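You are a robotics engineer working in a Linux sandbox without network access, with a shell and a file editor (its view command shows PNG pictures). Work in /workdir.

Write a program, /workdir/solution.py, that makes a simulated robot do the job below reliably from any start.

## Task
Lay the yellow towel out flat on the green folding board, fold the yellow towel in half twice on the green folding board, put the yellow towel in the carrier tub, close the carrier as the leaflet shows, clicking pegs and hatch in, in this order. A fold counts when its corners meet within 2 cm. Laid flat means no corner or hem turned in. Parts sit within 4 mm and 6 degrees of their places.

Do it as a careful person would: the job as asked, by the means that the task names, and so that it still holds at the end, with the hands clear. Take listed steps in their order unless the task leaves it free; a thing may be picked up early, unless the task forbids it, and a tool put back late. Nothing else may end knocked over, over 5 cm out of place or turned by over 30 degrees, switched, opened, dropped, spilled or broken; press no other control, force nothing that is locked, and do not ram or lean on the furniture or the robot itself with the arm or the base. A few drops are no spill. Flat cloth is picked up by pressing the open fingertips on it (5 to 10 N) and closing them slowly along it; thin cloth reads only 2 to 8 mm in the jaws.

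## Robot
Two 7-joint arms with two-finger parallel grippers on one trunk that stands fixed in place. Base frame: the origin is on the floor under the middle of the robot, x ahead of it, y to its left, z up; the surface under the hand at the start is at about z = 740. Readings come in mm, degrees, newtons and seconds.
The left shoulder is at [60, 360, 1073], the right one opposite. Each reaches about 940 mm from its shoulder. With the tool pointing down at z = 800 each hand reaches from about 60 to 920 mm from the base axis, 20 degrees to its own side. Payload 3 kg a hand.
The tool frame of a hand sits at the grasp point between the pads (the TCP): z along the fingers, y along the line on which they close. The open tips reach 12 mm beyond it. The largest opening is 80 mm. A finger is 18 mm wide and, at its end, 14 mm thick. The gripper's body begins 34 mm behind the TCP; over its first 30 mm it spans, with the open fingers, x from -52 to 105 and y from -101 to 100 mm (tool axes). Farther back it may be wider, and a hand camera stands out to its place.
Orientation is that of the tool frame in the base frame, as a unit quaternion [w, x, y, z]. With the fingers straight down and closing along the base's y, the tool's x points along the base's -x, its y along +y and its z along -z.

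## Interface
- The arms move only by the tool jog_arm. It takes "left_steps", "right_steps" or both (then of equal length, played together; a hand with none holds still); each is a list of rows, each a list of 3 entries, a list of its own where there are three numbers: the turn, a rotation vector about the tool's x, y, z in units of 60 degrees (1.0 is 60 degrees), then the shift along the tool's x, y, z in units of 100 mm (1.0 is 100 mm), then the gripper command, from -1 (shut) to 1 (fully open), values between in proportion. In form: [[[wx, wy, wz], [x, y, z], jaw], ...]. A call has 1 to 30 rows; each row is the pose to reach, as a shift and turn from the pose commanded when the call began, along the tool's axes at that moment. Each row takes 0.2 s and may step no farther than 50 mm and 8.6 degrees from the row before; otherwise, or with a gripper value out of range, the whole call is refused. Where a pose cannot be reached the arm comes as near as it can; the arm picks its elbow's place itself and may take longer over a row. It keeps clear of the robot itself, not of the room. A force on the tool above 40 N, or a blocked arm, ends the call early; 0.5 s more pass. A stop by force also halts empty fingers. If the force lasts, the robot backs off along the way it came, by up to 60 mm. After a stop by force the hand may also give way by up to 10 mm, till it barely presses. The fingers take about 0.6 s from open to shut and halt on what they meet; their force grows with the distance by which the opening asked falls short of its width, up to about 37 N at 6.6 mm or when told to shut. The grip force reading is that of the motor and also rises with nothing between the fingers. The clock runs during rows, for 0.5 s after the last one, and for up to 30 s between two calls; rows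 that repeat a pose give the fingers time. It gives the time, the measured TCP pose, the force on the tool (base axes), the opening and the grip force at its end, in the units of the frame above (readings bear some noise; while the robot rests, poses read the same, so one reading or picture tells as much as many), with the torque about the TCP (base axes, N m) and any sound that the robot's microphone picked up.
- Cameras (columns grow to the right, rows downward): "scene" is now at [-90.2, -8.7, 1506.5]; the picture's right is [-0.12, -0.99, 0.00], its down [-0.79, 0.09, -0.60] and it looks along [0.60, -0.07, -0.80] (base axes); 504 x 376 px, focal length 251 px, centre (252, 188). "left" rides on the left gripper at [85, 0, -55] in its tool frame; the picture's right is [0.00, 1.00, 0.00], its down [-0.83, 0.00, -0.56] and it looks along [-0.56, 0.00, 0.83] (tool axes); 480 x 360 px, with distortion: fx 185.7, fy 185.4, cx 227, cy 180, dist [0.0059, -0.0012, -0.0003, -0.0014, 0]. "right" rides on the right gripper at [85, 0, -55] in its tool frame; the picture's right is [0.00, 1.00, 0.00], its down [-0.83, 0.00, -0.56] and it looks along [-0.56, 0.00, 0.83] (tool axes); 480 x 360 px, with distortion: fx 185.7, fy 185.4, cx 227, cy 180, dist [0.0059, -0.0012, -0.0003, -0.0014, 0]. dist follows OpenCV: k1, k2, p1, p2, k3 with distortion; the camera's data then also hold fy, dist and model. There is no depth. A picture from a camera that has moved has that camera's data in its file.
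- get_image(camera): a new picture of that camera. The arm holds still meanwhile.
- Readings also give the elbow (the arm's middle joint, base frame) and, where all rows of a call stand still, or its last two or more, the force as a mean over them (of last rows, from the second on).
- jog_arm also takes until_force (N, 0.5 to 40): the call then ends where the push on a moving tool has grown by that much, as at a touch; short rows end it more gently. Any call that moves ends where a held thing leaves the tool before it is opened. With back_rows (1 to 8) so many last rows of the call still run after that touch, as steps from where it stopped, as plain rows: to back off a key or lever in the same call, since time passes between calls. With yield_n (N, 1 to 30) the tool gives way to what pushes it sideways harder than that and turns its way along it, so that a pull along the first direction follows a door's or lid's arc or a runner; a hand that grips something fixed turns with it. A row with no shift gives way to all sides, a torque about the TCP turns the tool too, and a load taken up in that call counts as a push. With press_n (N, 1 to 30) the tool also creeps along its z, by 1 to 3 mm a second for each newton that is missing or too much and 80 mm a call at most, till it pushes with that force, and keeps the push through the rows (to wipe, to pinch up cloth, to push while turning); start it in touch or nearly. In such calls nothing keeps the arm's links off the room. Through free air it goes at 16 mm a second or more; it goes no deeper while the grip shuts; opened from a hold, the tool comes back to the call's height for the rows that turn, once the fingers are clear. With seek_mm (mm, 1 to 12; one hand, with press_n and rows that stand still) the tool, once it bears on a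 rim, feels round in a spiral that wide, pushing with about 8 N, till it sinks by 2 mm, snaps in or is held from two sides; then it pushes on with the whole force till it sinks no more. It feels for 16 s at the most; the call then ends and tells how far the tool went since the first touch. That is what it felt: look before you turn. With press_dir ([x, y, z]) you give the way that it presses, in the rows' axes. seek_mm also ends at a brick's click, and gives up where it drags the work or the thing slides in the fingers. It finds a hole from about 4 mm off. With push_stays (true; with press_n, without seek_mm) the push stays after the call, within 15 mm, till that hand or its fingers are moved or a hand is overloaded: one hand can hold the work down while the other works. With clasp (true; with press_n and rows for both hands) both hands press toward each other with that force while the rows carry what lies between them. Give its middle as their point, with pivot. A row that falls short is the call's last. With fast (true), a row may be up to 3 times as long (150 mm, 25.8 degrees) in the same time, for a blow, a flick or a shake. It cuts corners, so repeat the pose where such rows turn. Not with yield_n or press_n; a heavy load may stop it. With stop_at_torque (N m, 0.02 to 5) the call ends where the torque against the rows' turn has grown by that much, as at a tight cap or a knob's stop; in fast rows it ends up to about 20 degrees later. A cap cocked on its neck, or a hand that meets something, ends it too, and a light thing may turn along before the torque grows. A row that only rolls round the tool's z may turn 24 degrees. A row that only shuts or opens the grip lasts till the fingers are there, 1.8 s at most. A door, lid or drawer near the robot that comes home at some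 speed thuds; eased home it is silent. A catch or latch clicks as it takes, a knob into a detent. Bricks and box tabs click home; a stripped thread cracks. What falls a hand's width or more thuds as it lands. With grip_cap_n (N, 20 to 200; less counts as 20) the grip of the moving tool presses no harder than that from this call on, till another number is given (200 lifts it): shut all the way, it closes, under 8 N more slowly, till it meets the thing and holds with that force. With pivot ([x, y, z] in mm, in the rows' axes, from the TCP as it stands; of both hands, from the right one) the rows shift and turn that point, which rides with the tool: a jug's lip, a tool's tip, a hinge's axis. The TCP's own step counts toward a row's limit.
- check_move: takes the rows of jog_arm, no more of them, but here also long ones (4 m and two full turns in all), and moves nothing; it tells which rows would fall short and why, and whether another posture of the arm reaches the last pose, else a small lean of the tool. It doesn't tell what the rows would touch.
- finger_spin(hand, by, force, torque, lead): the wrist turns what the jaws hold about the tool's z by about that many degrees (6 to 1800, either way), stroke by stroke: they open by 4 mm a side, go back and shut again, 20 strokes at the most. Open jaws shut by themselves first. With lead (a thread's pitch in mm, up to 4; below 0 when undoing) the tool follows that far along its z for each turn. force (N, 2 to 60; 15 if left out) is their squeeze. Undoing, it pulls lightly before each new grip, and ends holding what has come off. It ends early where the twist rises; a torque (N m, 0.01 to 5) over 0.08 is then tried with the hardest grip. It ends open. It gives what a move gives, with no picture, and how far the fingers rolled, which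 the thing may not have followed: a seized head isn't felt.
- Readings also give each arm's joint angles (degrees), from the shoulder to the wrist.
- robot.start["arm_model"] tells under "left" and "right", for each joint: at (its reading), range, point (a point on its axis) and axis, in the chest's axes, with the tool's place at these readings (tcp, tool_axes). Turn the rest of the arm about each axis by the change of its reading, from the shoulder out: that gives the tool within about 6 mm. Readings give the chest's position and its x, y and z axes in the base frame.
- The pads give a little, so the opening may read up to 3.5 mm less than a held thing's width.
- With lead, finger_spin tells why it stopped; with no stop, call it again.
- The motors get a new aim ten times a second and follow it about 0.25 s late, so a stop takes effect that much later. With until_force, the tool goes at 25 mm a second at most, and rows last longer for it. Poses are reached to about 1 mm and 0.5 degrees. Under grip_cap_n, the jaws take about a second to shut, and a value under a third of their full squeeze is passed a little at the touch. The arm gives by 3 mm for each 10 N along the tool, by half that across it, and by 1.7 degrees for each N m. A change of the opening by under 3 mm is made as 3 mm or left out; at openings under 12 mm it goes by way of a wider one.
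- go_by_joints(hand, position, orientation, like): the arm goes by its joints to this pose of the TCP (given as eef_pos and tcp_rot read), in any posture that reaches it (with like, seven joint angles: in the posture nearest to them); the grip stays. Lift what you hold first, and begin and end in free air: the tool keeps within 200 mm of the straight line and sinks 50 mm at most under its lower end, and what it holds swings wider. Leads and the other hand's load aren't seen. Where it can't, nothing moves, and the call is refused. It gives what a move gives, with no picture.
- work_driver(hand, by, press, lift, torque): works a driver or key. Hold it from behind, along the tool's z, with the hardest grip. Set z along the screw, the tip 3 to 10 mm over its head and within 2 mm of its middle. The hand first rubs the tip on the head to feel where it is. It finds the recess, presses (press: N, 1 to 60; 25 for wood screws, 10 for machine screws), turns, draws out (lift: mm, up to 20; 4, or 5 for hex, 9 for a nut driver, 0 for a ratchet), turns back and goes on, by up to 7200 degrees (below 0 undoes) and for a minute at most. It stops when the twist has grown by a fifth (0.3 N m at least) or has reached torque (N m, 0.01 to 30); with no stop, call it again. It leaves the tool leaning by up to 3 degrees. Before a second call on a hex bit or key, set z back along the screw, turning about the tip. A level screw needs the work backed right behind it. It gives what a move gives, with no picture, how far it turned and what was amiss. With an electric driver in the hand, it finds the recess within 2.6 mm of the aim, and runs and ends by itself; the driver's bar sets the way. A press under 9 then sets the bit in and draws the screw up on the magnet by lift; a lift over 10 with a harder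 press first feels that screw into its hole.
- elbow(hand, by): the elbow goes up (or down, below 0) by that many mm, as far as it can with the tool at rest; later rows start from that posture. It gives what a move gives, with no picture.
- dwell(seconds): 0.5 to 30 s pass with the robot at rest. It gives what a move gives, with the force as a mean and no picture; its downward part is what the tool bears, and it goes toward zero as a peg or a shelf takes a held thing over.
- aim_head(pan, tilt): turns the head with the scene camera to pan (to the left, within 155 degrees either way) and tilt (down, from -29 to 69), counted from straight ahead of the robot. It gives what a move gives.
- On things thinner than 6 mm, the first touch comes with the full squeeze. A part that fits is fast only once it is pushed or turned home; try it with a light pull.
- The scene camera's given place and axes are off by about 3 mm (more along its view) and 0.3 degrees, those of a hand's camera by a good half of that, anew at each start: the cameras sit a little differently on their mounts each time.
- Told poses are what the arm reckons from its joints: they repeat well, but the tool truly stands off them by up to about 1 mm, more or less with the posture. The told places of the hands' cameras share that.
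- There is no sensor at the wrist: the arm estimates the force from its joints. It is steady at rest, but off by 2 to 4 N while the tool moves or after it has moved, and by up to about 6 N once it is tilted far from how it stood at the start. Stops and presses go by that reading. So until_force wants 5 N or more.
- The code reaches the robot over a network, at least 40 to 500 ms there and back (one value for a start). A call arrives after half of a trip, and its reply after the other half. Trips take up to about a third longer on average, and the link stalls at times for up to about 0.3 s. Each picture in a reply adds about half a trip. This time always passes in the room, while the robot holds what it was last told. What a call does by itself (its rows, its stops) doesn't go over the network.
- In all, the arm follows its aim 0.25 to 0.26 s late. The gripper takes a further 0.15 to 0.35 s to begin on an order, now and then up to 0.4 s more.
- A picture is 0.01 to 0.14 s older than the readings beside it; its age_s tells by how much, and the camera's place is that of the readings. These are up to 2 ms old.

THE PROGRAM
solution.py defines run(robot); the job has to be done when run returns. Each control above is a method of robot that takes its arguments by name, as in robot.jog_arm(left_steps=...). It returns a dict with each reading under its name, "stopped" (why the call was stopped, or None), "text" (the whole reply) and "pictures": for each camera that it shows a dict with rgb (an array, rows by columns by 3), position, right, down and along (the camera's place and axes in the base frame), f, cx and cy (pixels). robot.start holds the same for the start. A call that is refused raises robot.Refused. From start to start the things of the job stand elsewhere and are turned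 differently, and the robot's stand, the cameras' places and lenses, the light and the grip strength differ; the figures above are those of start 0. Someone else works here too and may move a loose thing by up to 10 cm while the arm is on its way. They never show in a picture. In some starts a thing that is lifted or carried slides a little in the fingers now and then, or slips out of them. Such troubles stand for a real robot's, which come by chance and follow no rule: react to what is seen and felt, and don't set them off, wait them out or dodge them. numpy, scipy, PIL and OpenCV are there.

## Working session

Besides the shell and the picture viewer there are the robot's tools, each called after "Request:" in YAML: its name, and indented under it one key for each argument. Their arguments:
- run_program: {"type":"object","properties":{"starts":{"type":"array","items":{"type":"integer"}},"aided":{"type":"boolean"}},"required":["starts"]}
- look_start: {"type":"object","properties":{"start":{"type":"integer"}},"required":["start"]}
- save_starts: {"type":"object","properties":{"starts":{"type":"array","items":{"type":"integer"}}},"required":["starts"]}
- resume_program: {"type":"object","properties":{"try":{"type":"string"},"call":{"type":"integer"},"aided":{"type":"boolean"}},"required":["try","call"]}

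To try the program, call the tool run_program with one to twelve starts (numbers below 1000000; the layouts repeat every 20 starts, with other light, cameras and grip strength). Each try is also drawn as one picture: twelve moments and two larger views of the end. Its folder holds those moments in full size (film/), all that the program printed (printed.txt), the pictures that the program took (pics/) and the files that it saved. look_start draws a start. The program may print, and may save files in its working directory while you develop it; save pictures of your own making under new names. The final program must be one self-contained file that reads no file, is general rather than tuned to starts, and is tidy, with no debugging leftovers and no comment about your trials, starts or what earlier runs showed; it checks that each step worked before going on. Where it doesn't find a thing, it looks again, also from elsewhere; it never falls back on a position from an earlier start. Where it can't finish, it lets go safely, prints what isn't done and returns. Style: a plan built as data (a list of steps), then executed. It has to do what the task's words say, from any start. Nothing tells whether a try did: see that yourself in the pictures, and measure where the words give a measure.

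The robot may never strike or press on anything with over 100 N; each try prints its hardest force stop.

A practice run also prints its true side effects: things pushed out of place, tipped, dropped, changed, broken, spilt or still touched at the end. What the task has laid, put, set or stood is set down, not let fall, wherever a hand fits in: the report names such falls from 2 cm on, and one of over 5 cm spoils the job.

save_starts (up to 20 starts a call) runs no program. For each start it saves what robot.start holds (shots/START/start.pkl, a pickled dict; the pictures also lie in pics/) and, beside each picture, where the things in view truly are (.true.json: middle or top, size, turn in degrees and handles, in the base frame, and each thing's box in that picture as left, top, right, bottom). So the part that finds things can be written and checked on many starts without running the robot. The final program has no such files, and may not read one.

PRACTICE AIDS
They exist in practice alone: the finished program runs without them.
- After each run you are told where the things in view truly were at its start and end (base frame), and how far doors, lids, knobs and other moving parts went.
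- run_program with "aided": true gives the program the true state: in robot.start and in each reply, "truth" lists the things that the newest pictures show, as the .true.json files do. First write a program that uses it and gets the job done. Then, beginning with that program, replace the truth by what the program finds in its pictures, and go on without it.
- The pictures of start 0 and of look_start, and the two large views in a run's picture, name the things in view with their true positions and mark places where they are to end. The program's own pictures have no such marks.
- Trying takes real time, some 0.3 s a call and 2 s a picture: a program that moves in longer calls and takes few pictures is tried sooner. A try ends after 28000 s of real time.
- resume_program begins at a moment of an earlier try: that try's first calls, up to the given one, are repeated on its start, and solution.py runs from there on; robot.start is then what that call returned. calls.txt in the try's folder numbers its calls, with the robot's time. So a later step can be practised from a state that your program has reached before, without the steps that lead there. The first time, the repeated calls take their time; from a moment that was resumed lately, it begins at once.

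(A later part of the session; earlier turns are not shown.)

Request:
run_program:
  starts: [347,348,349,351,353,354,355,356,357,358,359,361]

```text
start 347: the program ran to its end; ended at 829 s after 401 calls; force stops 1, the hardest at 40 N; side effects: none; picture: runs/086_start347/film.png
truly, at the start (base frame, mm): yellow towel middle [544.0, 105.0, 764.0], its own corners [[680.0, -28.0, 759.0], [665.0, 276.0, 759.0], [504.0, 137.0, 764.0], [422.0, -29.0, 759.0]], 77% lying open; green folding board top [526.0, 98.0, 756.0], turned 89.0 degrees; carrier tub top [548.0, 428.0, 744.0], turned -90.0 degrees; carrier cover middle [616.0, -346.0, 795.0], turned -83.0 degrees; drinking bottle middle [783.0, 76.0, 757.0], turned -34.0 degrees; cover peg middle [781.0, 199.0, 750.0], turned -135.0 degrees; cover peg middle [772.0, 419.0, 750.0], turned 138.0 degrees; feeding hatch middle [764.0, -99.0, 776.0], turned 103.0 degrees; green folding board middle [526.0, 98.0, 748.0], turned -91.0 degrees; carrier tub middle [548.0, 428.0, 771.0], turned -90.0 degrees; bottle block middle [757.0, -67.0, 757.0], turned -77.0 degrees; peg block middle [735.0, 313.0, 751.0], turned -90.0 degrees
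truly, at the end (base frame, mm): yellow towel middle [542.0, 426.0, 760.0], its own corners [[602.0, 509.0, 763.0], [599.0, 503.0, 747.0], [608.0, 507.0, 751.0], [612.0, 508.0, 756.0]], 24% lying open; green folding board top [526.0, 98.0, 756.0], turned 89.0 degrees; carrier cover middle [547.0, 428.0, 848.0], turned -90.0 degrees; drinking bottle middle [631.0, 428.0, 882.0], turned 95.0 degrees; cover peg middle [402.0, 427.0, 802.0], turned -168.0 degrees; cover peg middle [694.0, 428.0, 802.0], turned -10.0 degrees; feeding hatch middle [467.0, 427.0, 873.0], turned 73.0 degrees
truly, parts that move: door lever turns from 0 (shut) to 40 (open) degrees: -0 at the start, -0 to -0 on the way, -0 at the end
The job is done.

start 348: the program ran to its end; ended at 756 s after 372 calls; force stops 0; side effects: none; picture: runs/086_start348/film.png
truly, at the start (base frame, mm): yellow towel middle [435.0, 110.0, 764.0], its own corners [[575.0, -19.0, 759.0], [550.0, 285.0, 759.0], [394.0, 141.0, 764.0], [317.0, -28.0, 759.0]], 77% lying open; green folding board top [438.0, 98.0, 756.0], turned 90.0 degrees; carrier tub top [448.0, 428.0, 744.0], turned -90.0 degrees; carrier cover middle [437.0, -243.0, 795.0], turned -91.0 degrees; drinking bottle middle [635.0, -87.0, 790.0], turned -90.0 degrees; cover peg middle [703.0, 370.0, 750.0], turned -170.0 degrees; cover peg middle [649.0, 187.0, 750.0], turned -170.0 degrees; feeding hatch middle [635.0, -158.0, 776.0], turned 90.0 degrees; carrier tub middle [448.0, 428.0, 771.0], turned -90.0 degrees; peg block middle [635.0, 313.0, 751.0], turned -90.0 degrees; green folding board middle [438.0, 98.0, 748.0], turned -90.0 degrees
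truly, at the end (base frame, mm): yellow towel middle [442.0, 422.0, 760.0], its own corners [[512.0, 493.0, 767.0], [510.0, 493.0, 747.0], [515.0, 497.0, 752.0], [519.0, 494.0, 757.0]], 24% lying open; green folding board top [438.0, 98.0, 756.0], turned 90.0 degrees; carrier cover middle [447.0, 428.0, 848.0], turned -90.0 degrees; drinking bottle middle [532.0, 428.0, 882.0], turned -37.0 degrees; cover peg middle [302.0, 428.0, 802.0], turned 168.0 degrees; feeding hatch middle [367.0, 428.0, 873.0], turned 127.0 degrees
The job is done.

start 349: the program ran to its end; ended at 787 s after 339 calls; force stops 0; side effects: none; picture: runs/086_start349/film.png
truly, at the start (base frame, mm): yellow towel middle [433.0, -56.0, 764.0], its own corners [[570.0, -188.0, 759.0], [553.0, 116.0, 759.0], [393.0, -24.0, 764.0], [312.0, -191.0, 759.0]], 77% lying open; green folding board top [434.0, -47.0, 756.0], turned 89.0 degrees; carrier tub top [448.0, 278.0, 744.0], turned -90.0 degrees; carrier cover middle [445.0, -463.0, 795.0], turned -88.0 degrees; drinking bottle middle [634.0, -127.0, 757.0], turned 137.0 degrees; cover peg middle [639.0, -18.0, 750.0], turned 143.0 degrees; cover peg middle [668.0, 57.0, 750.0], turned -6.0 degrees; feeding hatch middle [638.0, -294.0, 776.0], turned 92.0 degrees; bottle block middle [636.0, -261.0, 757.0], turned -88.0 degrees; peg block middle [635.0, 163.0, 751.0], turned -90.0 degrees; carrier tub middle [448.0, 278.0, 771.0], turned -90.0 degrees
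truly, at the end (base frame, mm): yellow towel middle [453.0, 271.0, 764.0], its own corners [[514.0, 341.0, 764.0], [504.0, 346.0, 747.0], [517.0, 346.0, 750.0], [515.0, 344.0, 756.0]], 22% lying open; green folding board top [434.0, -47.0, 756.0], turned 89.0 degrees; carrier cover middle [448.0, 280.0, 848.0], turned -90.0 degrees; drinking bottle middle [534.0, 281.0, 882.0], turned -83.0 degrees; cover peg middle [594.0, 279.0, 802.0], turned 12.0 degrees; cover peg middle [302.0, 279.0, 802.0], turned 170.0 degrees; feeding hatch middle [368.0, 280.0, 873.0], turned 146.0 degrees
truly, parts that move: door lever turns from 0 (shut) to 40 (open) degrees: -0 at the start, -0 to -0 on the way, -0 at the end
The job is done.

start 351: the program ran to its end; ended at 800 s after 390 calls; force stops 0; side effects: none; picture: runs/086_start351/film.png
truly, at the start (base frame, mm): yellow towel middle [488.0, -14.0, 764.0], its own corners [[620.0, -151.0, 759.0], [613.0, 154.0, 759.0], [448.0, 19.0, 764.0], [362.0, -145.0, 759.0]], 78% lying open; green folding board top [488.0, -2.0, 756.0], turned 90.0 degrees; carrier tub top [498.0, 328.0, 744.0], turned -90.0 degrees; carrier cover middle [498.0, -337.0, 795.0], turned -90.0 degrees; drinking bottle middle [781.0, -300.0, 757.0], turned 166.0 degrees; cover peg middle [702.0, 114.0, 750.0], turned 134.0 degrees; cover peg middle [690.0, 29.0, 750.0], turned -80.0 degrees; feeding hatch middle [685.0, -250.0, 776.0], turned 90.0 degrees; carrier tub middle [498.0, 328.0, 771.0], turned -90.0 degrees; peg block middle [685.0, 213.0, 751.0], turned -90.0 degrees; bottle block middle [685.0, -217.0, 757.0], turned -90.0 degrees; green folding board middle [488.0, -2.0, 748.0], turned -90.0 degrees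; leaflet middle [847.0, 24.0, 873.0], turned -90.0 degrees
truly, at the end (base frame, mm): yellow towel middle [496.0, 323.0, 759.0], its own corners [[561.0, 404.0, 766.0], [554.0, 402.0, 747.0], [567.0, 401.0, 752.0], [570.0, 402.0, 758.0]], 25% lying open; green folding board top [488.0, -2.0, 756.0], turned 90.0 degrees; carrier cover middle [499.0, 329.0, 848.0], turned -90.0 degrees; drinking bottle middle [584.0, 328.0, 882.0], turned -168.0 degrees; feeding hatch middle [419.0, 330.0, 873.0], turned 145.0 degrees
The job is done.

start 353: the program ran to its end; ended at 818 s after 400 calls; force stops 0; side effects: none; picture: runs/086_start353/film.png
truly, at the start (base frame, mm): yellow towel middle [437.0, -14.0, 764.0], its own corners [[574.0, -146.0, 759.0], [557.0, 158.0, 759.0], [397.0, 18.0, 764.0], [316.0, -149.0, 759.0]], 78% lying open; green folding board top [433.0, 7.0, 756.0], turned 89.0 degrees; carrier tub top [448.0, 328.0, 744.0], turned -90.0 degrees; carrier cover middle [435.0, -385.0, 795.0], turned 175.0 degrees; drinking bottle middle [640.0, -365.0, 757.0], turned -96.0 degrees; cover peg middle [665.0, 61.0, 750.0], turned -74.0 degrees; cover peg middle [638.0, -62.0, 750.0], turned -62.0 degrees; feeding hatch middle [647.0, -241.0, 776.0], turned 94.0 degrees; carrier tub middle [448.0, 328.0, 771.0], turned -90.0 degrees; peg block middle [635.0, 213.0, 751.0], turned -90.0 degrees; green folding board middle [433.0, 7.0, 748.0], turned -91.0 degrees; bottle block middle [644.0, -208.0, 757.0], turned -86.0 degrees; leaflet middle [813.0, -38.0, 873.0], turned -86.0 degrees
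truly, at the end (base frame, mm): yellow towel middle [454.0, 326.0, 763.0], its own corners [[519.0, 399.0, 757.0], [493.0, 400.0, 747.0], [513.0, 403.0, 747.0], [523.0, 395.0, 752.0]], 23% lying open; green folding board top [433.0, 7.0, 756.0], turned 89.0 degrees; carrier cover middle [448.0, 327.0, 848.0], turned -90.0 degrees; drinking bottle middle [533.0, 328.0, 882.0], turned -162.0 degrees; cover peg middle [595.0, 328.0, 802.0], turned 12.0 degrees; cover peg middle [303.0, 328.0, 802.0], turned -145.0 degrees; feeding hatch middle [368.0, 327.0, 873.0], turned 157.0 degrees
truly, parts that move: door lever turns from 0 (shut) to 40 (open) degrees: -0 at the start, -0 to -0 on the way, -0 at the end
Could not click the near peg in: the peg near has moved.
The job is done.

start 354: the program ran to its end; ended at 583 s after 299 calls; force stops 0; side effects: none; picture: runs/086_start354/film.png
truly, at the start (base frame, mm): yellow towel middle [542.0, 79.0, 764.0], its own corners [[674.0, -58.0, 759.0], [667.0, 247.0, 759.0], [502.0, 112.0, 764.0], [416.0, -52.0, 759.0]], 77% lying open; green folding board top [538.0, 98.0, 756.0], turned 90.0 degrees; carrier tub top [548.0, 428.0, 744.0], turned -90.0 degrees; carrier cover middle [537.0, -267.0, 795.0], turned -94.0 degrees; drinking bottle middle [741.0, 155.0, 757.0], turned -9.0 degrees; cover peg middle [783.0, 56.0, 750.0], turned 1.0 degrees; cover peg middle [735.0, -28.0, 750.0], turned -106.0 degrees; feeding hatch middle [757.0, -187.0, 776.0], turned 86.0 degrees; carrier tub middle [548.0, 428.0, 771.0], turned -90.0 degrees; peg block middle [735.0, 313.0, 751.0], turned -90.0 degrees; green folding board middle [538.0, 98.0, 748.0], turned -90.0 degrees; bottle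 block middle [759.0, -154.0, 757.0], turned -94.0 degrees
truly, at the end (base frame, mm): yellow towel middle [600.0, 139.0, 768.0], its own corners [[666.0, -33.0, 761.0], [485.0, 274.0, 759.0], [485.0, 291.0, 768.0], [643.0, -26.0, 760.0]], 37% lying open; green folding board top [538.0, 98.0, 756.0], turned 90.0 degrees; carrier tub top [548.0, 428.0, 744.0], turned -90.0 degrees; carrier cover middle [537.0, -267.0, 795.0], turned -94.0 degrees; drinking bottle middle [741.0, 155.0, 757.0], turned -9.0 degrees; cover peg middle [783.0, 56.0, 750.0], turned 1.0 degrees; cover peg middle [735.0, -28.0, 750.0], turned -106.0 degrees; feeding hatch middle [757.0, -187.0, 776.0], turned 86.0 degrees
Could not bring the corners of the first fold together: the corners of the first fold do not meet.
Could not bring the corners of the first fold together: the towel has not been folded.
Could not lay the towel out flat on the board: the towel lies in a heap.
Could not lay the towel out flat on the board: the towel lies in a heap.
Could not lay the towel out flat on the board: the towel lies in a heap.
Could not lay the towel out flat on the board: the towel lies in a heap.
Could not lay the towel out flat on the board: the towel lies in a heap.
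Could not lay the towel out flat on the board: the towel lies in a heap.
Not done: lay the towel out flat on the board; fold the towel in half; bring the corners of the first fold together; make room for the second fold; fold the towel in half again; bring the corners of the second fold together; put the towel in the tub; see that the towel lies in the tub; set the cover on the tub; click the near peg in; click the far peg in; click the hatch in; stand the bottle in the cover; take the hands away.

start 355: the program ran to its end; ended at 952 s after 432 calls; force stops 0; side effects: none; picture: runs/086_start355/film.png
truly, at the start (base frame, mm): yellow towel middle [435.0, -76.0, 764.0], its own corners [[565.0, -215.0, 759.0], [562.0, 90.0, 759.0], [396.0, -42.0, 764.0], [307.0, -206.0, 759.0]], 76% lying open; green folding board top [438.0, -102.0, 756.0], turned 90.0 degrees; carrier tub top [448.0, 228.0, 744.0], turned -90.0 degrees; carrier cover middle [430.0, -466.0, 795.0], turned -90.0 degrees; drinking bottle middle [630.0, -101.0, 757.0], turned 175.0 degrees; cover peg middle [641.0, 229.0, 750.0], turned -73.0 degrees; cover peg middle [636.0, -13.0, 750.0], turned -28.0 degrees; feeding hatch middle [635.0, -350.0, 776.0], turned 90.0 degrees; bottle block middle [635.0, -317.0, 757.0], turned -90.0 degrees; peg block middle [635.0, 113.0, 751.0], turned -90.0 degrees; green folding board middle [438.0, -102.0, 748.0], turned -90.0 degrees; carrier tub middle [448.0, 228.0, 771.0], turned -90.0 degrees; leaflet middle [799.0, -202.0, 873.0], turned -85.0 degrees
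truly, at the end (base frame, mm): yellow towel middle [453.0, 219.0, 760.0], its own corners [[520.0, 291.0, 765.0], [514.0, 296.0, 747.0], [523.0, 299.0, 752.0], [523.0, 291.0, 758.0]], 24% lying open; green folding board top [438.0, -102.0, 756.0], turned 90.0 degrees; carrier cover middle [457.0, 219.0, 848.0], turned -90.0 degrees; drinking bottle middle [542.0, 220.0, 882.0], turned -43.0 degrees; cover peg middle [603.0, 220.0, 802.0], turned 14.0 degrees; cover peg middle [311.0, 219.0, 802.0], turned 169.0 degrees; feeding hatch middle [377.0, 219.0, 873.0], turned 97.0 degrees
truly, parts that move: door lever turns from 0 (shut) to 40 (open) degrees: -0 at the start, -0 to -0 on the way, -0 at the end
Could not click the hatch in: the hatch does not go in.
Could not click the hatch in: the hatch does not go in.
The job is done.

start 356: the program ran to its end; ended at 812 s after 377 calls; force stops 0; side effects: none; picture: runs/086_start356/film.png
truly, at the start (base frame, mm): yellow towel middle [499.0, -77.0, 764.0], its own corners [[635.0, -210.0, 759.0], [620.0, 95.0, 759.0], [459.0, -45.0, 764.0], [378.0, -211.0, 759.0]], 78% lying open; green folding board top [482.0, -107.0, 756.0], turned 89.0 degrees; carrier tub top [498.0, 228.0, 744.0], turned -90.0 degrees; carrier cover middle [493.0, -453.0, 795.0], turned -91.0 degrees; drinking bottle middle [734.0, -164.0, 757.0], turned -4.0 degrees; cover peg middle [710.0, -73.0, 750.0], turned 44.0 degrees; cover peg middle [692.0, 22.0, 750.0], turned -47.0 degrees; feeding hatch middle [685.0, -350.0, 776.0], turned 90.0 degrees; peg block middle [685.0, 113.0, 751.0], turned -90.0 degrees; leaflet middle [849.0, -30.0, 873.0], turned -90.0 degrees; carrier tub middle [498.0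, 228.0, 771.0], turned -90.0 degrees; green folding board middle [482.0, -107.0, 748.0], turned -91.0 degrees; bottle block middle [685.0, -317.0, 757.0], turned -90.0 degrees
truly, at the end (base frame, mm): yellow towel middle [497.0, 222.0, 761.0], its own corners [[560.0, 299.0, 763.0], [558.0, 294.0, 747.0], [571.0, 296.0, 752.0], [564.0, 299.0, 757.0]], 24% lying open; green folding board top [483.0, -107.0, 756.0], turned 89.0 degrees; carrier cover middle [497.0, 229.0, 848.0], turned -90.0 degrees; drinking bottle middle [582.0, 229.0, 882.0], turned -160.0 degrees; cover peg middle [643.0, 228.0, 802.0], turned -11.0 degrees; cover peg middle [351.0, 228.0, 802.0], turned -170.0 degrees; feeding hatch middle [417.0, 229.0, 873.0], turned 162.0 degrees
truly, parts that move: door lever turns from 0 (shut) to 40 (open) degrees: -0 at the start, -0 to -0 on the way, -0 at the end
The job is done.

start 357: the program ran to its end; ended at 807 s after 362 calls; force stops 0; side effects: none; picture: runs/086_start357/film.png
truly, at the start (base frame, mm): yellow towel middle [432.0, -8.0, 764.0], its own corners [[563.0, -146.0, 759.0], [558.0, 159.0, 759.0], [392.0, 25.0, 764.0], [305.0, -138.0, 759.0]], 77% lying open; green folding board top [419.0, 1.0, 756.0], turned 91.0 degrees; carrier tub top [448.0, 328.0, 744.0], turned -90.0 degrees; carrier cover middle [430.0, -334.0, 795.0], turned -91.0 degrees; drinking bottle middle [728.0, -260.0, 757.0], turned 53.0 degrees; cover peg middle [619.0, -55.0, 750.0], turned 20.0 degrees; cover peg middle [628.0, 2.0, 750.0], turned -57.0 degrees; feeding hatch middle [635.0, -250.0, 776.0], turned 90.0 degrees; bottle block middle [635.0, -217.0, 757.0], turned -90.0 degrees; carrier tub middle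 [448.0, 328.0, 771.0], turned -90.0 degrees; peg block middle [635.0, 213.0, 751.0], turned -90.0 degrees; green folding board middle [419.0, 1.0, 748.0], turned -89.0 degrees; leaflet middle [818.0, 33.0, 873.0], turned -88.0 degrees
truly, at the end (base frame, mm): yellow towel middle [443.0, 319.0, 760.0], its own corners [[504.0, 399.0, 766.0], [499.0, 399.0, 747.0], [511.0, 400.0, 752.0], [509.0, 402.0, 759.0]], 24% lying open; green folding board top [419.0, 1.0, 756.0], turned 91.0 degrees; carrier cover middle [447.0, 329.0, 848.0], turned -90.0 degrees; drinking bottle middle [533.0, 329.0, 882.0], turned -162.0 degrees; cover peg middle [301.0, 328.0, 802.0], turned 172.0 degrees; feeding hatch middle [367.0, 329.0, 873.0], turned -66.0 degrees
truly, parts that move: door lever turns from 0 (shut) to 40 (open) degrees: -0 at the start, -0 to -0 on the way, -0 at the end
The job is done.

start 358: the program ran to its end; ended at 823 s after 394 calls; force stops 0; side effects: none; picture: runs/086_start358/film.png
truly, at the start (base frame, mm): yellow towel middle [490.0, 47.0, 764.0], its own corners [[628.0, -83.0, 759.0], [608.0, 221.0, 759.0], [449.0, 79.0, 764.0], [371.0, -89.0, 759.0]], 77% lying open; green folding board top [478.0, 46.0, 756.0], turned 91.0 degrees; carrier tub top [498.0, 378.0, 744.0], turned -90.0 degrees; carrier cover middle [498.0, -287.0, 795.0], turned -90.0 degrees; drinking bottle middle [687.0, 54.0, 757.0], turned -3.0 degrees; cover peg middle [669.0, 173.0, 750.0], turned -178.0 degrees; cover peg middle [743.0, 284.0, 750.0], turned -67.0 degrees; feeding hatch middle [721.0, -207.0, 776.0], turned 56.0 degrees; carrier tub middle [498.0, 378.0, 771.0], turned -90.0 degrees; green folding board middle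 [478.0, 46.0, 748.0], turned -89.0 degrees; bottle block middle [739.0, -180.0, 757.0], turned -124.0 degrees; peg block middle [685.0, 263.0, 751.0], turned -90.0 degrees
truly, at the end (base frame, mm): yellow towel middle [495.0, 374.0, 760.0], its own corners [[558.0, 452.0, 764.0], [555.0, 450.0, 747.0], [564.0, 451.0, 752.0], [565.0, 451.0, 757.0]], 25% lying open; green folding board top [478.0, 46.0, 756.0], turned 91.0 degrees; carrier cover middle [497.0, 378.0, 848.0], turned -90.0 degrees; drinking bottle middle [582.0, 378.0, 882.0], turned -131.0 degrees; cover peg middle [351.0, 377.0, 802.0], turned 164.0 degrees; feeding hatch middle [417.0, 378.0, 873.0], turned 95.0 degrees
truly, parts that move: door lever turns from 0 (shut) to 40 (open) degrees: -0 at the start, -0 to -0 on the way, -0 at the end
Could not stand the bottle in the cover: the bottle has moved.
The job is done.

start 359: the program ran to its end; ended at 950 s after 426 calls; force stops 0; side effects: none; picture: runs/086_start359/film.png
truly, at the start (base frame, mm): yellow towel middle [544.0, -45.0, 764.0], its own corners [[680.0, -178.0, 759.0], [665.0, 126.0, 759.0], [504.0, -13.0, 764.0], [422.0, -179.0, 759.0]], 77% lying open; green folding board top [529.0, -61.0, 756.0], turned 90.0 degrees; carrier tub top [548.0, 278.0, 744.0], turned -90.0 degrees; carrier cover middle [536.0, -394.0, 795.0], turned -92.0 degrees; drinking bottle middle [792.0, -394.0, 757.0], turned -50.0 degrees; cover peg middle [743.0, 63.0, 750.0], turned 177.0 degrees; cover peg middle [721.0, -102.0, 750.0], turned -34.0 degrees; feeding hatch middle [735.0, -300.0, 776.0], turned 90.0 degrees; bottle block middle [735.0, -267.0, 757.0], turned -90.0 degrees; carrier tub middle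 [548.0, 278.0, 771.0], turned -90.0 degrees; green folding board middle [529.0, -61.0, 748.0], turned -90.0 degrees; peg block middle [735.0, 163.0, 751.0], turned -90.0 degrees; leaflet middle [906.0, -53.0, 873.0], turned -96.0 degrees
truly, at the end (base frame, mm): yellow towel middle [546.0, 276.0, 761.0], its own corners [[616.0, 343.0, 766.0], [609.0, 353.0, 747.0], [619.0, 353.0, 752.0], [623.0, 341.0, 758.0]], 24% lying open; green folding board top [529.0, -61.0, 756.0], turned 90.0 degrees; carrier cover middle [549.0, 280.0, 848.0], turned -90.0 degrees; drinking bottle middle [633.0, 280.0, 882.0], turned -173.0 degrees; cover peg middle [403.0, 280.0, 802.0], turned 169.0 degrees; feeding hatch middle [469.0, 280.0, 873.0], turned 147.0 degrees
Could not set the cover on the tub: the right hand was stopped in row 7 (right hand): the held thing left the tool; the commanded pose is now the measured one.
Could not click the far peg in: the right hand was stopped in row 7 (right hand): the held thing left the tool; the commanded pose is now the measured one.
The job is done.

start 361: the program ran to its end; ended at 816 s after 406 calls; force stops 0; side effects: none; picture: runs/086_start361/film.png
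truly, at the start (base frame, mm): yellow towel middle [541.0, -67.0, 764.0], its own corners [[672.0, -204.0, 759.0], [666.0, 101.0, 759.0], [501.0, -34.0, 764.0], [415.0, -198.0, 759.0]], 77% lying open; green folding board top [533.0, -50.0, 756.0], turned 90.0 degrees; carrier tub top [548.0, 278.0, 744.0], turned -90.0 degrees; carrier cover middle [488.0, -441.0, 795.0], turned -1.0 degrees; drinking bottle middle [801.0, -411.0, 757.0], turned 103.0 degrees; cover peg middle [838.0, 141.0, 750.0], turned 162.0 degrees; cover peg middle [725.0, -134.0, 750.0], turned 121.0 degrees; feeding hatch middle [745.0, -279.0, 776.0], turned 97.0 degrees; carrier tub middle [548.0, 278.0, 771.0], turned -90.0 degrees; green folding board middle [533.0, -50.0, 748.0], turned -90.0 degrees; peg block middle [735.0, 163.0, 751.0], turned -90.0 degrees; bottle block middle [741.0, -246.0, 757.0], turned -83.0 degrees
truly, at the end (base frame, mm): yellow towel middle [544.0, 276.0, 759.0], its own corners [[604.0, 357.0, 762.0], [606.0, 349.0, 747.0], [616.0, 350.0, 752.0], [619.0, 351.0, 758.0]], 26% lying open; green folding board top [533.0, -50.0, 756.0], turned 90.0 degrees; carrier cover middle [548.0, 279.0, 848.0], turned -90.0 degrees; drinking bottle middle [633.0, 278.0, 882.0], turned -150.0 degrees; cover peg middle [402.0, 278.0, 802.0], turned 168.0 degrees; cover peg middle [694.0, 278.0, 802.0], turned -11.0 degrees; feeding hatch middle [468.0, 279.0, 873.0], turned 151.0 degrees
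The job is done.
```

```bash
cd /workdir; ls runs/086_start354 runs/086_start354/pics | head -120 | tr '\n' ' '; head -c 1500 runs/086_start354/calls.txt; cat dev/pv.py; cat dev/rp.py
```

```text
runs/086_start354: calls.txt film film.png pics printed.txt solution.py  runs/086_start354/pics: 000_left.json 000_left.png 000_right.json 000_right.png 000_scene.json 000_scene.png 005_scene.json 005_scene.png 007_left.json 007_left.png 011_right.json 011_right.png 015_left.json 015_left.png 019_right.json 019_right.png 025_left.json 025_left.png 027_left.json 027_left.png 052_left.json 052_left.png 073_left.json 073_left.png 084_left.json 084_left.png 104_left.json 104_left.png 132_left.json 132_left.png 153_left.json 153_left.png 172_left.json 172_left.png 191_left.json 191_left.png 209_left.json 209_left.png 228_left.json 228_left.png 246_left.json 246_left.png 267_left.json 267_left.png 269_left.json 269_left.png 287_left.json 287_left.png 289_left.json 289_left.png 307_left.json 307_left.png 309_left.json 309_left.png 327_left.json 327_left.png 329_left.json 329_left.png 331_left.json 331_left.png 333_left.json 333_left.png 335_left.json 335_left.png 338_left.json 338_left.png 340_left.json 340_left.png 342_left.json 342_left.png 1 3.1 s go_by_joints
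2 5.5 s go_by_joints
3 8.4 s go_by_joints
4 8.5 s get_image
5 12.9 s go_by_joints
6 13.0 s get_image
7 17.3 s go_by_joints
8 20.8 s go_by_joints
9 20.9 s get_image
10 24.8 s go_by_joints
11 27.8 s go_by_joints
12 27.9 s get_image
13 31.1 s go_by_joints
14 35.0 s go_by_joints
15 35.0 s get_image
16 38.4 s go_by_joints
17 40.7 s go_by_joints
18 43.7 s go_by_joints
19 43.8 s get_image
20 46.8 s go_by_joints
21 46.9 s get_image
22 50.5 s go_by_joints
23 53.5 s go_by_joints
24 54.7 s jog_arm
25 57.7 s go_by_joints
26 60.3 s go_by_joints
27 61.5 s jog_arm
28 62.7 s jog_arm
29 64.6 s jog_arm
30 74.4 s jog_arm
31 77.8 s jog_arm
32 79.5 s jog_arm
33 82.1 s jog_arm
34 83.4 s jog_arm
35 86.3 s go_by_joints
36 89.4 s go_by_joints
37 91.8 s go_by_joints
38 94.8 s go_by_joints
39 94.9 s get_image
40 97.7 s go_by_joints
41 100.0 s go_by_joints
42 101.4 s jog_arm
43 104.2 s go_by_joints
44 107.5 s go_by_joints
45 109.5 s jog_arm
46 111.9 s jog_arm
47 113.7 s jog_arm
48 115.9 s jog_arm
49 117.3 s jog_arm
50 118.8 s jog_arm
51 122.2 s go_by_joints
52 125.6 s go_by_joints
53 128.7 s go_by_joints
54 130.9 s go_by_joints
55 131.0 s get_image
56 134.8 s go_by_joints
57 136.0 s jog_arm
58 137.2 s jog_arm
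59 139.0 s jog_arm
60 141.8 s jog_arm
61 143.2 s jog_arm
62 144.7 s jog_arm
63 147.1 s go_by_joints
64 147.2 s get_image
65 150.1 s go_by_joints
66 153.0 s go_by_joints
67 155.0 s jog_arm
68 157.6 s go_by_joints
69 160.0 s go_by_joints
70 161.2 s jog_arm
71 162.4 s jog_arm
72 1import sys, glob, cv2, numpy as np
cols, scale = int(sys.argv[1]), float(sys.argv[2]); ims = []
for a in sys.argv[3:]:
    run, ns = a.split(':')
    for n in ns.split(','):
        f = glob.glob(f'/workdir/runs/{run}/pics/{int(n):03d}_*.png')[0]
        im = cv2.resize(cv2.resize(cv2.imread(f), (480, 360)), None, fx=scale, fy=scale, interpolation=cv2.INTER_AREA if scale < 1 else cv2.INTER_CUBIC)
        cv2.putText(im, f.split('/')[-1][:-4], (4, 16), 0, 0.5, (0, 0, 255), 1); ims.append(im)
while len(ims) % cols: ims.append(ims[0] * 0)
cv2.imwrite('/workdir/v/a.png', np.vstack([np.hstack(ims[i:i + cols]) for i in range(0, len(ims), cols)]))
import sys, glob, json, pickle; sys.path.insert(0,'/workdir/dev')
import numpy as np, cv2, k
from k import *
class FakeRobot:
    def __init__(s): s.start=pickle.load(open('/workdir/shots/0/start.pkl','rb'))
    def get_image(s,camera): return {'pictures':{camera:s.cur}}
a=np.radians(CAMERA_LEAN)
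M=np.array([[0,1,0],[-np.cos(a),0,-np.sin(a)],[-np.sin(a),0,np.cos(a)]])
def replay(run, lo=0, hi=9999, first=6):
    R=FakeRobot(); H=Hands(R); E=Eyes(R,H); H.reading=dict(H.reading)
    for i,f in enumerate(sorted(glob.glob(f'/workdir/runs/{run}/pics/*.png'))[3:]):
        n,cam=f.split('/')[-1][:-4].split('_'); n=int(n)
        if not (lo<=n<=hi or i<first): continue
        raw=json.load(open(f[:-4]+'.json')); raw['rgb']=cv2.imread(f)[...,::-1]; R.cur=raw
        if cam!='scene':
            Rm=Rotation.from_matrix(np.array([raw['right'],raw['down'],raw['along']]).T@M)
            x,y,z,w=Rm.as_quat(); H.reading[cam+'_tcp_rot']=[w,x,y,z]; H.reading[cam+'_eef_pos']=raw['position']-Rm.as_matrix()@CAMERA_AT; H.reading[cam+'_opening']=80
        yield n,cam,E.take(cam),E
def show(p): return None if p is None else (np.round(p[:3,3],1).tolist(), round(heading(p[:,0]),1), 'up', np.round(np.degrees(p[:2,2]),1).tolist())
if __name__=='__main__':
    for n,cam,pic,E in replay(sys.argv[1],int(sys.argv[2]),int(sys.argv[3])):
        for name in sys.argv[4:]:
            ok=E.find(pic,name); print(n,cam,name,ok,round(k.LASTSCORE[0],2),show(E.things.get(name)))
```

```bash
cd /workdir/dev; sed -n 1,330p p6_towel.py
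```

```text
# ---------------------------------------------------------------- the towel

LONG, WIDE, LAYER = 356.0, 258.0, 3.7
STRIPE, STRIPE_PITCH = 16.0, 60.0
WHITE_HEM, YELLOW_HEM = -5.0, 7.0
OVERHANGS, UPPER_LEFT = (15.0, 7.0), 12.0
BITE, WIDE_BITE, ALL_LAYERS = 64.0, 76.0, 10.5
GRASP = 54.0

End = collections.namedtuple('End', 'corner ahead inside')


def tip(points, direction):
    """The corner of a patch that juts out farthest in a direction."""
    depths = points @ direction
    return points[depths > depths.max() - 4].mean(0) + 2.5 * direction


class Outline:
    """The towel from above. Sides: near, right, far, left; corner i begins side i, counter-clockwise."""

    def __init__(self, picture, name, base, z):
        """name and base are the name and the frame of the dark thing on which the towel lies."""
        steps = np.arange(-320.0, 320.0)
        local = lattice(steps, steps, [z - base[2, 3]]).reshape(len(steps), len(steps), 3)
        grid = carry(base, local)
        ground = picture.colour('green' if name == 'board' else 'blue')
        layers = ground, picture.colour('yellow'), picture.rgb[..., 0], picture.chroma @ [1, -1]
        ground, yellow, red, warmth = (picture.sample(layer, grid) for layer in layers)
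        ground = (ground > 0.6) & (np.abs(local[..., :2]) < np.add(SHAPES[name][0][1][:2], 20)).all(-1)
        ground, core = (cv2.morphologyEx(mask.astype(np.uint8), cv2.MORPH_OPEN, np.ones((4, 4)))
                        for mask in (ground, yellow > 0.62))
        if min(core.sum(), ground.sum()) < 4000:
            raise Trouble(f'the towel is not to be seen on the {name}')
        ground = cv2.erode(cv2.fillConvexPoly(ground, cv2.convexHull(cv2.findNonZero(ground)), 1), np.ones((5, 5)))
        red = np.nan_to_num(red)
        red *= cv2.blur(core.astype(np.float32), (91, 91)) / (cv2.blur(red * core, (91, 91)) + 1e-3)
        beside = (cv2.dilate(core, np.ones((53, 1))) > 0) & (warmth > 0.09) & (np.abs(yellow - 0.36) > 0.09)
        cloth = (core > 0) | (red > 0.68) & (beside | (ground > 0))
        cloth = cv2.morphologyEx(cloth.astype(np.uint8), cv2.MORPH_OPEN, np.ones((3, 7)))
        _, labels = cv2.connectedComponents(cv2.morphologyEx(cloth, cv2.MORPH_CLOSE, np.ones((9, 7))))
        mask = (labels == np.bincount(labels[core > 0]).argmax()).astype(np.uint8)
        rim = tuple(max(cv2.findContours(mask, cv2.RETR_EXTERNAL, cv2.CHAIN_APPROX_NONE)[0], key=len)[:, 0, ::-1].T)
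        self.eye = picture.position
        self.points, self.yellow, self.rim = grid[mask > 0], core[mask > 0] > 0, grid[rim]
        self.hidden = (cv2.dilate(np.isnan(yellow).astype(np.uint8), np.ones((7, 7)))[rim] > 0).mean()
        shade = cv2.morphologyEx(cv2.blur(red, (5, 5)), cv2.MORPH_BLACKHAT, np.ones((1, 31)))
        shade = np.clip(shade - 0.08, 1e-6, None) * cv2.erode(mask, np.ones((15, 15)))
        self.ridge = np.tensordot(shade, grid, 2) / max(shade.sum(), 1e-9)
        yaw = heading(base[:, 0])
        yaw += wrap(cv2.minAreaRect(self.rim[:, :2].astype(np.float32))[2] - yaw, 90)
        self.normals = np.array([toward(yaw + 180 + 90 * side) for side in range(4)])
        self.ahead, self.left = self.normals[2:]
        self.diagonals = unit(self.normals + np.roll(self.normals, 1, 0))
        self.corners = np.array([tip(self.points, diagonal) for diagonal in self.diagonals])
        self.blunt = (self.points @ self.diagonals.T > (self.corners * self.diagonals).sum(1) - 20).sum(0) / 400
        self.centre = at_height((self.rim @ self.normals.T).max(0) @ self.normals / 2, z)

    def lengths(self):
        return np.linalg.norm(np.roll(self.corners, -1, 0) - self.corners, axis=1)

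    def folds(self):
        """How often the towel is folded, by its size; 0 also where it is in disorder."""
        fits = [np.abs(self.lengths() - np.tile([LONG / folds, WIDE / 2], 2)).max() < 45 for folds in (1, 2)]
        return fits.index(True) + 1 if any(fits) else 0

    def along(self, side, share):
        return self.corners[side] * (1 - share) + self.corners[(side + 1) % 4] * share

    def raised(self, points, z):
        """Where points truly are if they lie at that height."""
        return self.eye + (points - self.eye) * (z - self.eye[2]) / (self.centre[2] - self.eye[2])

    def flap(self):
        """For a corner that is turned in: where it lies and where it belongs. None if there is none."""
        corner = self.blunt.argmax()
        neighbour, way = self.corners[3 - corner], self.normals[0 if corner < 2 else 2]
        offsets = self.rim - neighbour
        side = offsets[(np.abs(offsets @ way - 55) < 35) & (np.abs(offsets @ self.left) < 25)]
        slope = np.polyfit(side @ way, side @ self.left, 1)[0] if len(side) > 30 else 0
        proper = neighbour + WIDE * unit(way + slope * self.left)
        distances = np.linalg.norm(self.raised(self.rim, BOARD_TOP + 11) - proper, axis=1)
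        if self.blunt[corner] < 1.7 or distances.min() < 22:
            return None
        inward = unit(self.rim[distances < distances.min() + 6].mean(0) - proper)
        return proper + (2 * distances.min() - 14) * inward, proper

    def misplacement(self, side):
        """How the two corners of a side would have to move to make a true rectangle with the opposite side."""
        ends, across = self.corners[[side, side - 3]], self.corners[[side - 1, side - 2]]
        return across + (WIDE, LONG)[side % 2] * np.cross(unit(across[1] - across[0]), Z) - ends

    def end(self, end, hem, z):
        """The top layer at the left (0) or right (1) near corner, by its stripes; hem is where its first one begins.

        Gives its corner, and how far that lies ahead of and inside the layer under it.
        """
        out = self.normals[3 - 2 * end]
        depths, inside = self.points @ self.ahead, (self.corners[end] - self.points) @ out

        def matches(edge, chosen, depth):
            behind = depths[chosen] - edge
            return ((behind - hem) % STRIPE_PITCH < STRIPE) != self.yellow[chosen], (behind > 1) & (behind < depth)

        strip, near = (inside > 20) & (inside < 38), inside < 38
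        edge = max(depths[strip].min() + np.arange(-6, 40, 0.5),
                   key=lambda edge: np.logical_and(*matches(edge, strip, 90)).sum())
        agree, band = matches(edge, near, 33)
        columns = np.histogram(inside[near][agree & band], np.arange(-12, 39, 2))[0]
        top = 38 - 2 * np.interp(columns / 64, (0.7 if hem == YELLOW_HEM else 0.5, 0.85), (0, 1)).sum()
        outer = 38 - band.sum() / 32
        corner = self.corners[end] + (edge - self.corners[end] @ self.ahead) * self.ahead - top * out
        corner, shown = self.raised(corner, z), edge - np.percentile(depths[near & self.yellow], 0.5) + 4
        widths = np.histogram(depths[near] - edge, np.arange(0, 62, 2))[0] / 2
        notches = np.convolve(widths, [0.5, 0.5, 0, -0.5, -0.5], 'valid')
        if end and shown <= 0 and notches.max() > 4 and notches.argmax() > 1:
            return End(corner, -2.0 * notches.argmax() - 4, notches.max() + 3)
        hidden = 0.0 if depths[strip].max() - edge < WIDE / 2 + 10 else -26.0
        return End(corner, shown if shown > 0 else hidden, (self.corners[end] - corner) @ out - outer)

    def crease_ends(self):
        """After two folds, the far left corners: the upper half is yellow there, the lower one white."""
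        depths, outs = self.points @ self.ahead, self.points @ self.left
        far = np.percentile(depths[(outs > outs.max() - 70) & self.yellow], 99.5)
        upper = min(outs[self.yellow & (np.abs(far - back - depths) < 1.5)].max() for back in range(6, 30, 3))
        sliver = outs > upper + 4
        lower = outs[depths > far - 25].max()
        lower_far = np.percentile(depths[sliver], 99.5) if lower > upper + 8 else far - 3
        corners = ((far + 3, upper, 34), (lower_far, lower, 13))
        return [self.raised(at_height(depth * self.ahead + out * self.left, self.centre[2]), BOARD_TOP + height)
                for depth, out, height in corners]


def arc(start, end, height, count):
    return [start + (end - start) * (1 - np.cos(angle)) / 2 + height * np.sin(angle) * Z
            for angle in np.linspace(0, np.pi, count + 1)[1:]]


def lay(start, way, drop, count):
    """Points along which hanging cloth is drawn out as it is lowered."""
    return [start + way * (share + np.sin(share * np.pi / 2)) / 2 - drop * share * Z
            for share in np.linspace(0, 1, count + 1)[1:]]


class Towel:
    """Smoothing, folding and stowing the towel."""

    def __init__(self, hands, eyes):
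        self.hands, self.eyes, self.things = hands, eyes, hands.things
        self.place = self.shape = self.ends = self.aim = None
        self.bite = BITE

    def look(self, layers, base='board'):
        """The outline from straight above, with nothing of it behind the fingers."""
        z = (BOARD_TOP if base == 'board' else TABLE + 4) + LAYER * layers
        for attempt in range(3):
            place, self.place = self.things[base][:3, 3] if self.place is None else self.place, None
            height = {1: 290, 2: 220, 4: 200}[layers] + 40 * attempt
            views = []
            for lean in (16, 23, 30):
                rotation = tool(0, lean - CAMERA_LEAN)
                eye = at_height(place, z + height) - 1.3 * height * np.tan(np.radians(lean - 14)) * X
                views.append(frame(eye - rotation @ CAMERA_AT, rotation))
            hand, number, angles = self.hands.choose(HANDS, [[view] for view in views], OPEN, np.arange(3) / 3)
            self.hands.travel(hand, views[number], angles, OPEN)
            picture = self.eyes.take(hand)
            self.eyes.find(picture, base)
            shape = self.shape = Outline(picture, base, self.things[base], z)
            self.place = shape.centre
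            log('SHAPE', shape.corners[:, :2].round().astype(int), 'len', shape.lengths().round().astype(int), 'blunt', shape.blunt, 'hid', shape.hidden * 100, 'area', len(shape.points) / 1000)
            self.eyes.robot.towel()
            if shape.hidden < 0.02:
                return shape
        raise Trouble('the towel cannot be seen whole')

    def postures(self, hands, points, closing, opening, **options):
        """Choose the hand and how it faces for work along some points, with the jaws closing that way (or any)."""
        yaws = range(-135, 181, 45) if closing is None else heading(closing) + np.array([-90, 90])
        choices = lattice(yaws, (0, -12, 12, -24, 24))
        turns = [tool(yaw, lean) for yaw, lean in choices]
        courses = [[frame(point, rotation) for point in [points[0] + 45 * Z, *points]] for rotation in turns]
        hand, number, angles = self.hands.choose(hands, courses, opening, np.abs(choices[:, 1]) / 8)
        self.hands.travel(hand, courses[number][0], angles, opening, **options)
        return hand, turns[number]

    def press(self, poses, force):
        """Put the open fingertips on the cloth."""
        if self.hands.through({hand: [shifted(pose, 4 * Z)] for hand, pose in poses.items()}, step=14):
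            raise Trouble('something is in the way above the towel')
        self.hands.follow({hand: [(self.hands.pose(hand), self.hands.grip[hand])] * 6 for hand in poses}, press_n=force)

    def gather(self, paths, force):
        """Shut the jaws along the cloth; a stop on the way only means that the cloth gave."""
        for _ in range(5):
            if not self.hands.follow(paths, press_n=force):
                return
            widest = max(self.hands.opening(hand) for hand in paths)
            for hand, path in paths.items():
                path = [row for row in path if row[1] < widest - 1] or path[-3:]
                paths[hand] = [(shifted(pose, (self.hands.pose(hand) - path[0][0])[2, 3] * Z), opening)
                               for pose, opening in path]

    def pinch(self, poses, force):
        self.press(poses, force)
        openings = [*np.arange(self.hands.grip[next(iter(poses))] - 3.5, 0, -3.5), 0, 0, 0, 0]
        self.gather({hand: [(self.hands.pose(hand), opening) for opening in openings] for hand in poses}, force)

    def check_hold(self, hands, least):
        if any(self.hands.opening(hand) < least for hand in hands):
            raise Trouble('the towel is not in the jaws')

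    def sweep(self, ways):
        """Carry cloth through points, one row for each."""
        stopped = self.hands.follow({hand: [(frame(point, rotation), 0) for point in points]
                                     for hand, (points, rotation) in ways.items()})
        if stopped:
            raise Trouble(f'with the towel, the hand was {stopped}')

    def let_go(self, hands, openings, away=0.0):
        self.hands.jaws(hands, *openings)
        self.hands.through({hand: [shifted(self.hands.pose(hand), away + rise * Z) for rise in (30, 70)]
                            for hand in hands}, step=15)

    def drag(self, ways, opening, layers):
        """Slide the top layer under the fingertips; each way is a start, a shift and how the jaws lie."""
        poses, shifts = {}, {}
        for hands, (start, shift, closing) in ways.items():
            start = at_height(start, BOARD_TOP + layers * LAYER + TIP)
            hand, rotation = self.postures(hands, [start, start + shift], closing, opening, alone=len(ways) == 1)
            poses[hand], shifts[hand] = frame(start, rotation), shift
        self.press(poses, 6)
        self.hands.through({hand: [shifted(self.hands.pose(hand), shifts[hand])] for hand in poses}, step=5, press_n=6)
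        self.hands.through({hand: [shifted(self.hands.pose(hand), 45 * Z)] for hand in poses}, step=15)

    def onto_board(self, points):
        """The least shift that brings these points onto the board."""
        board, room = self.things['board'], np.array(SHAPES['board'][0][1][:2])
        local = carry(np.linalg.inv(board), points)[:, :2]
        return board[:3, :2] @ (np.clip(-room - local.min(0), 0, None) - np.clip(local.max(0) - room, 0, None))

    def tug(self, point, way, out, layers, lift):
        """Pinch the top one of so many layers and carry it a short way."""
        opening, force = {1: (44, 7), 2: (34, 6)}[layers]
        start = at_height(point, BOARD_TOP + layers * LAYER + TIP)
        hand, rotation = self.postures(HANDS, [start, start + way + 10 * Z], out, opening)
        self.pinch({hand: frame(start, rotation)}, force)
        start = self.hands.pose(hand)[:3, 3]
        if self.hands.opening(hand) > 1.2:
            shifts = 0.45 * lift * Z, way / 2 + lift * Z, way + 10 * Z
            self.hands.through({hand: [frame(start + shift, rotation) for shift in shifts]}, step=15)
        self.let_go([hand], [40] * 4, 10 * out)

    def turn_out(self, point, proper):
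        """Lay a corner that is turned in back in its place."""
        out = unit(proper - point)
        log('FLAP', point, proper)
        self.tug(point + 12.5 * out, proper - point - 33 * out, out, 2, 55)

    def draw_in(self, shape):
        """Bring the corner that hangs off the board back, by pulling at its neighbour; gives that neighbour."""
        shifts = [self.onto_board([corner]) for corner in shape.corners]
        hanging = np.linalg.norm(shifts, axis=1).argmax()
        shift = shifts[hanging] + 12 * unit(shifts[hanging])
        corner = max((hanging - 1) % 4, (hanging + 1) % 4, key=lambda corner: shape.corners[corner] @ shift)
        log('DRAW', hanging, corner, shift)
        self.tug(shape.corners[corner] - 55 * shape.diagonals[corner], shift, unit(shift), 1, 18)
        return corner

    def iron(self, shape, corner):
        """Stroke a corner outward just above the cloth, and press out the kink that the pinch has left."""
        out = shape.diagonals[corner]
        start, end = (at_height(shape.corners[corner] - inset * out, BOARD_TOP + LAYER + TIP + 2) for inset in (50, 15))
        hand, rotation = self.postures(HANDS, [start, end], np.cross(Z, out), 0)
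        self.hands.through({hand: [frame(start, rotation)]}, step=10, until_force=6)
        self.hands.through({hand: [frame(end, rotation)]}, step=6)
        self.hands.jaws([hand], *[0] * 8, press_n=6)
        self.hands.through({hand: [shifted(self.hands.pose(hand), 45 * Z)]}, step=15, opening=12)

    def smooth(self, shape, short):
        """Draw out the rucks across a side that falls short of its length, but not off the board."""
        side = short.argmax()
        corners = {(side - 1) % 4: side, (side + 1) % 4: (side + 1) % 4}
        if short[side - 2] > 18:
            end = max(corners, key=lambda end: (shape.ridge - shape.centre) @ shape.normals[end])
            out, along = shape.normals[end], shape.normals[end - 1]
            shift = min(shape.misplacement(end), key=np.linalg.norm)
            shift += along * (along @ self.onto_board(shape.corners[[end, end - 3]] + shift))
            log('PULL', end, shift)
            return self.drag({HANDS: (shape.along(end, 0.5) - 14 * out, shift + 5 * out, np.cross(Z, out))}, OPEN, 1)

        def merit(end):
            corner, out = shape.corners[corners[end]], shape.normals[end]
            lag = np.percentile(shape.rim @ out, 96) - corner @ out
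            return lag + 3 * min(self.onto_board([corner + short[side] * out]) @ out + 12, 0)
        end = max(corners, key=merit)
        log('CORNER', corners[end], end, short[side])
        start = shape.corners[corners[end]] - 36 * shape.diagonals[corners[end]]
        return self.drag({HANDS: (start, short[side] * shape.normals[end], None)}, 8, 1)

    def lay_flat(self):
        pinched = set()
        for attempt in range(13):
            shape, slack = self.look(1), 2 * max(attempt - 5, 0)
            if shape.folds():
                return
            if len(shape.points) < 0.55 * LONG * WIDE:
                raise Trouble('the towel lies in a heap')
            flap, short = shape.flap(), np.array([LONG, WIDE, LONG, WIDE]) - shape.lengths()
            if flap:
                self.turn_out(*flap)
                pinched.add(shape.blunt.argmax())
            elif short.max() < 25 and np.linalg.norm(self.onto_board(shape.corners)) > 24 + 2 * slack:
                pinched.add(self.draw_in(shape))
            elif pinched:
                self.iron(shape, pinched.pop())
            elif short.max() > 9 + slack:
                self.smooth(shape, short)
            else:
                return
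        raise Trouble('the towel does not come to lie flat')

    def end_poses(self, edge, inward, rotation, layers, wide, most):
        """The closing of a grasp over an edge: the inner finger pins the stack, the outer one shoves from the board."""
        thick, side = layers * LAYER + 0.2, np.sign(rotation[:, 1] @ inward)
        inner = at_height(edge + (wide - 9) * inward, BOARD_TOP + thick)
        rows = []
        for opening in [*np.arange(wide, 0, -3.5), 0, 0, 0]:
            gap = max(opening, 16 + 2 * layers)
```

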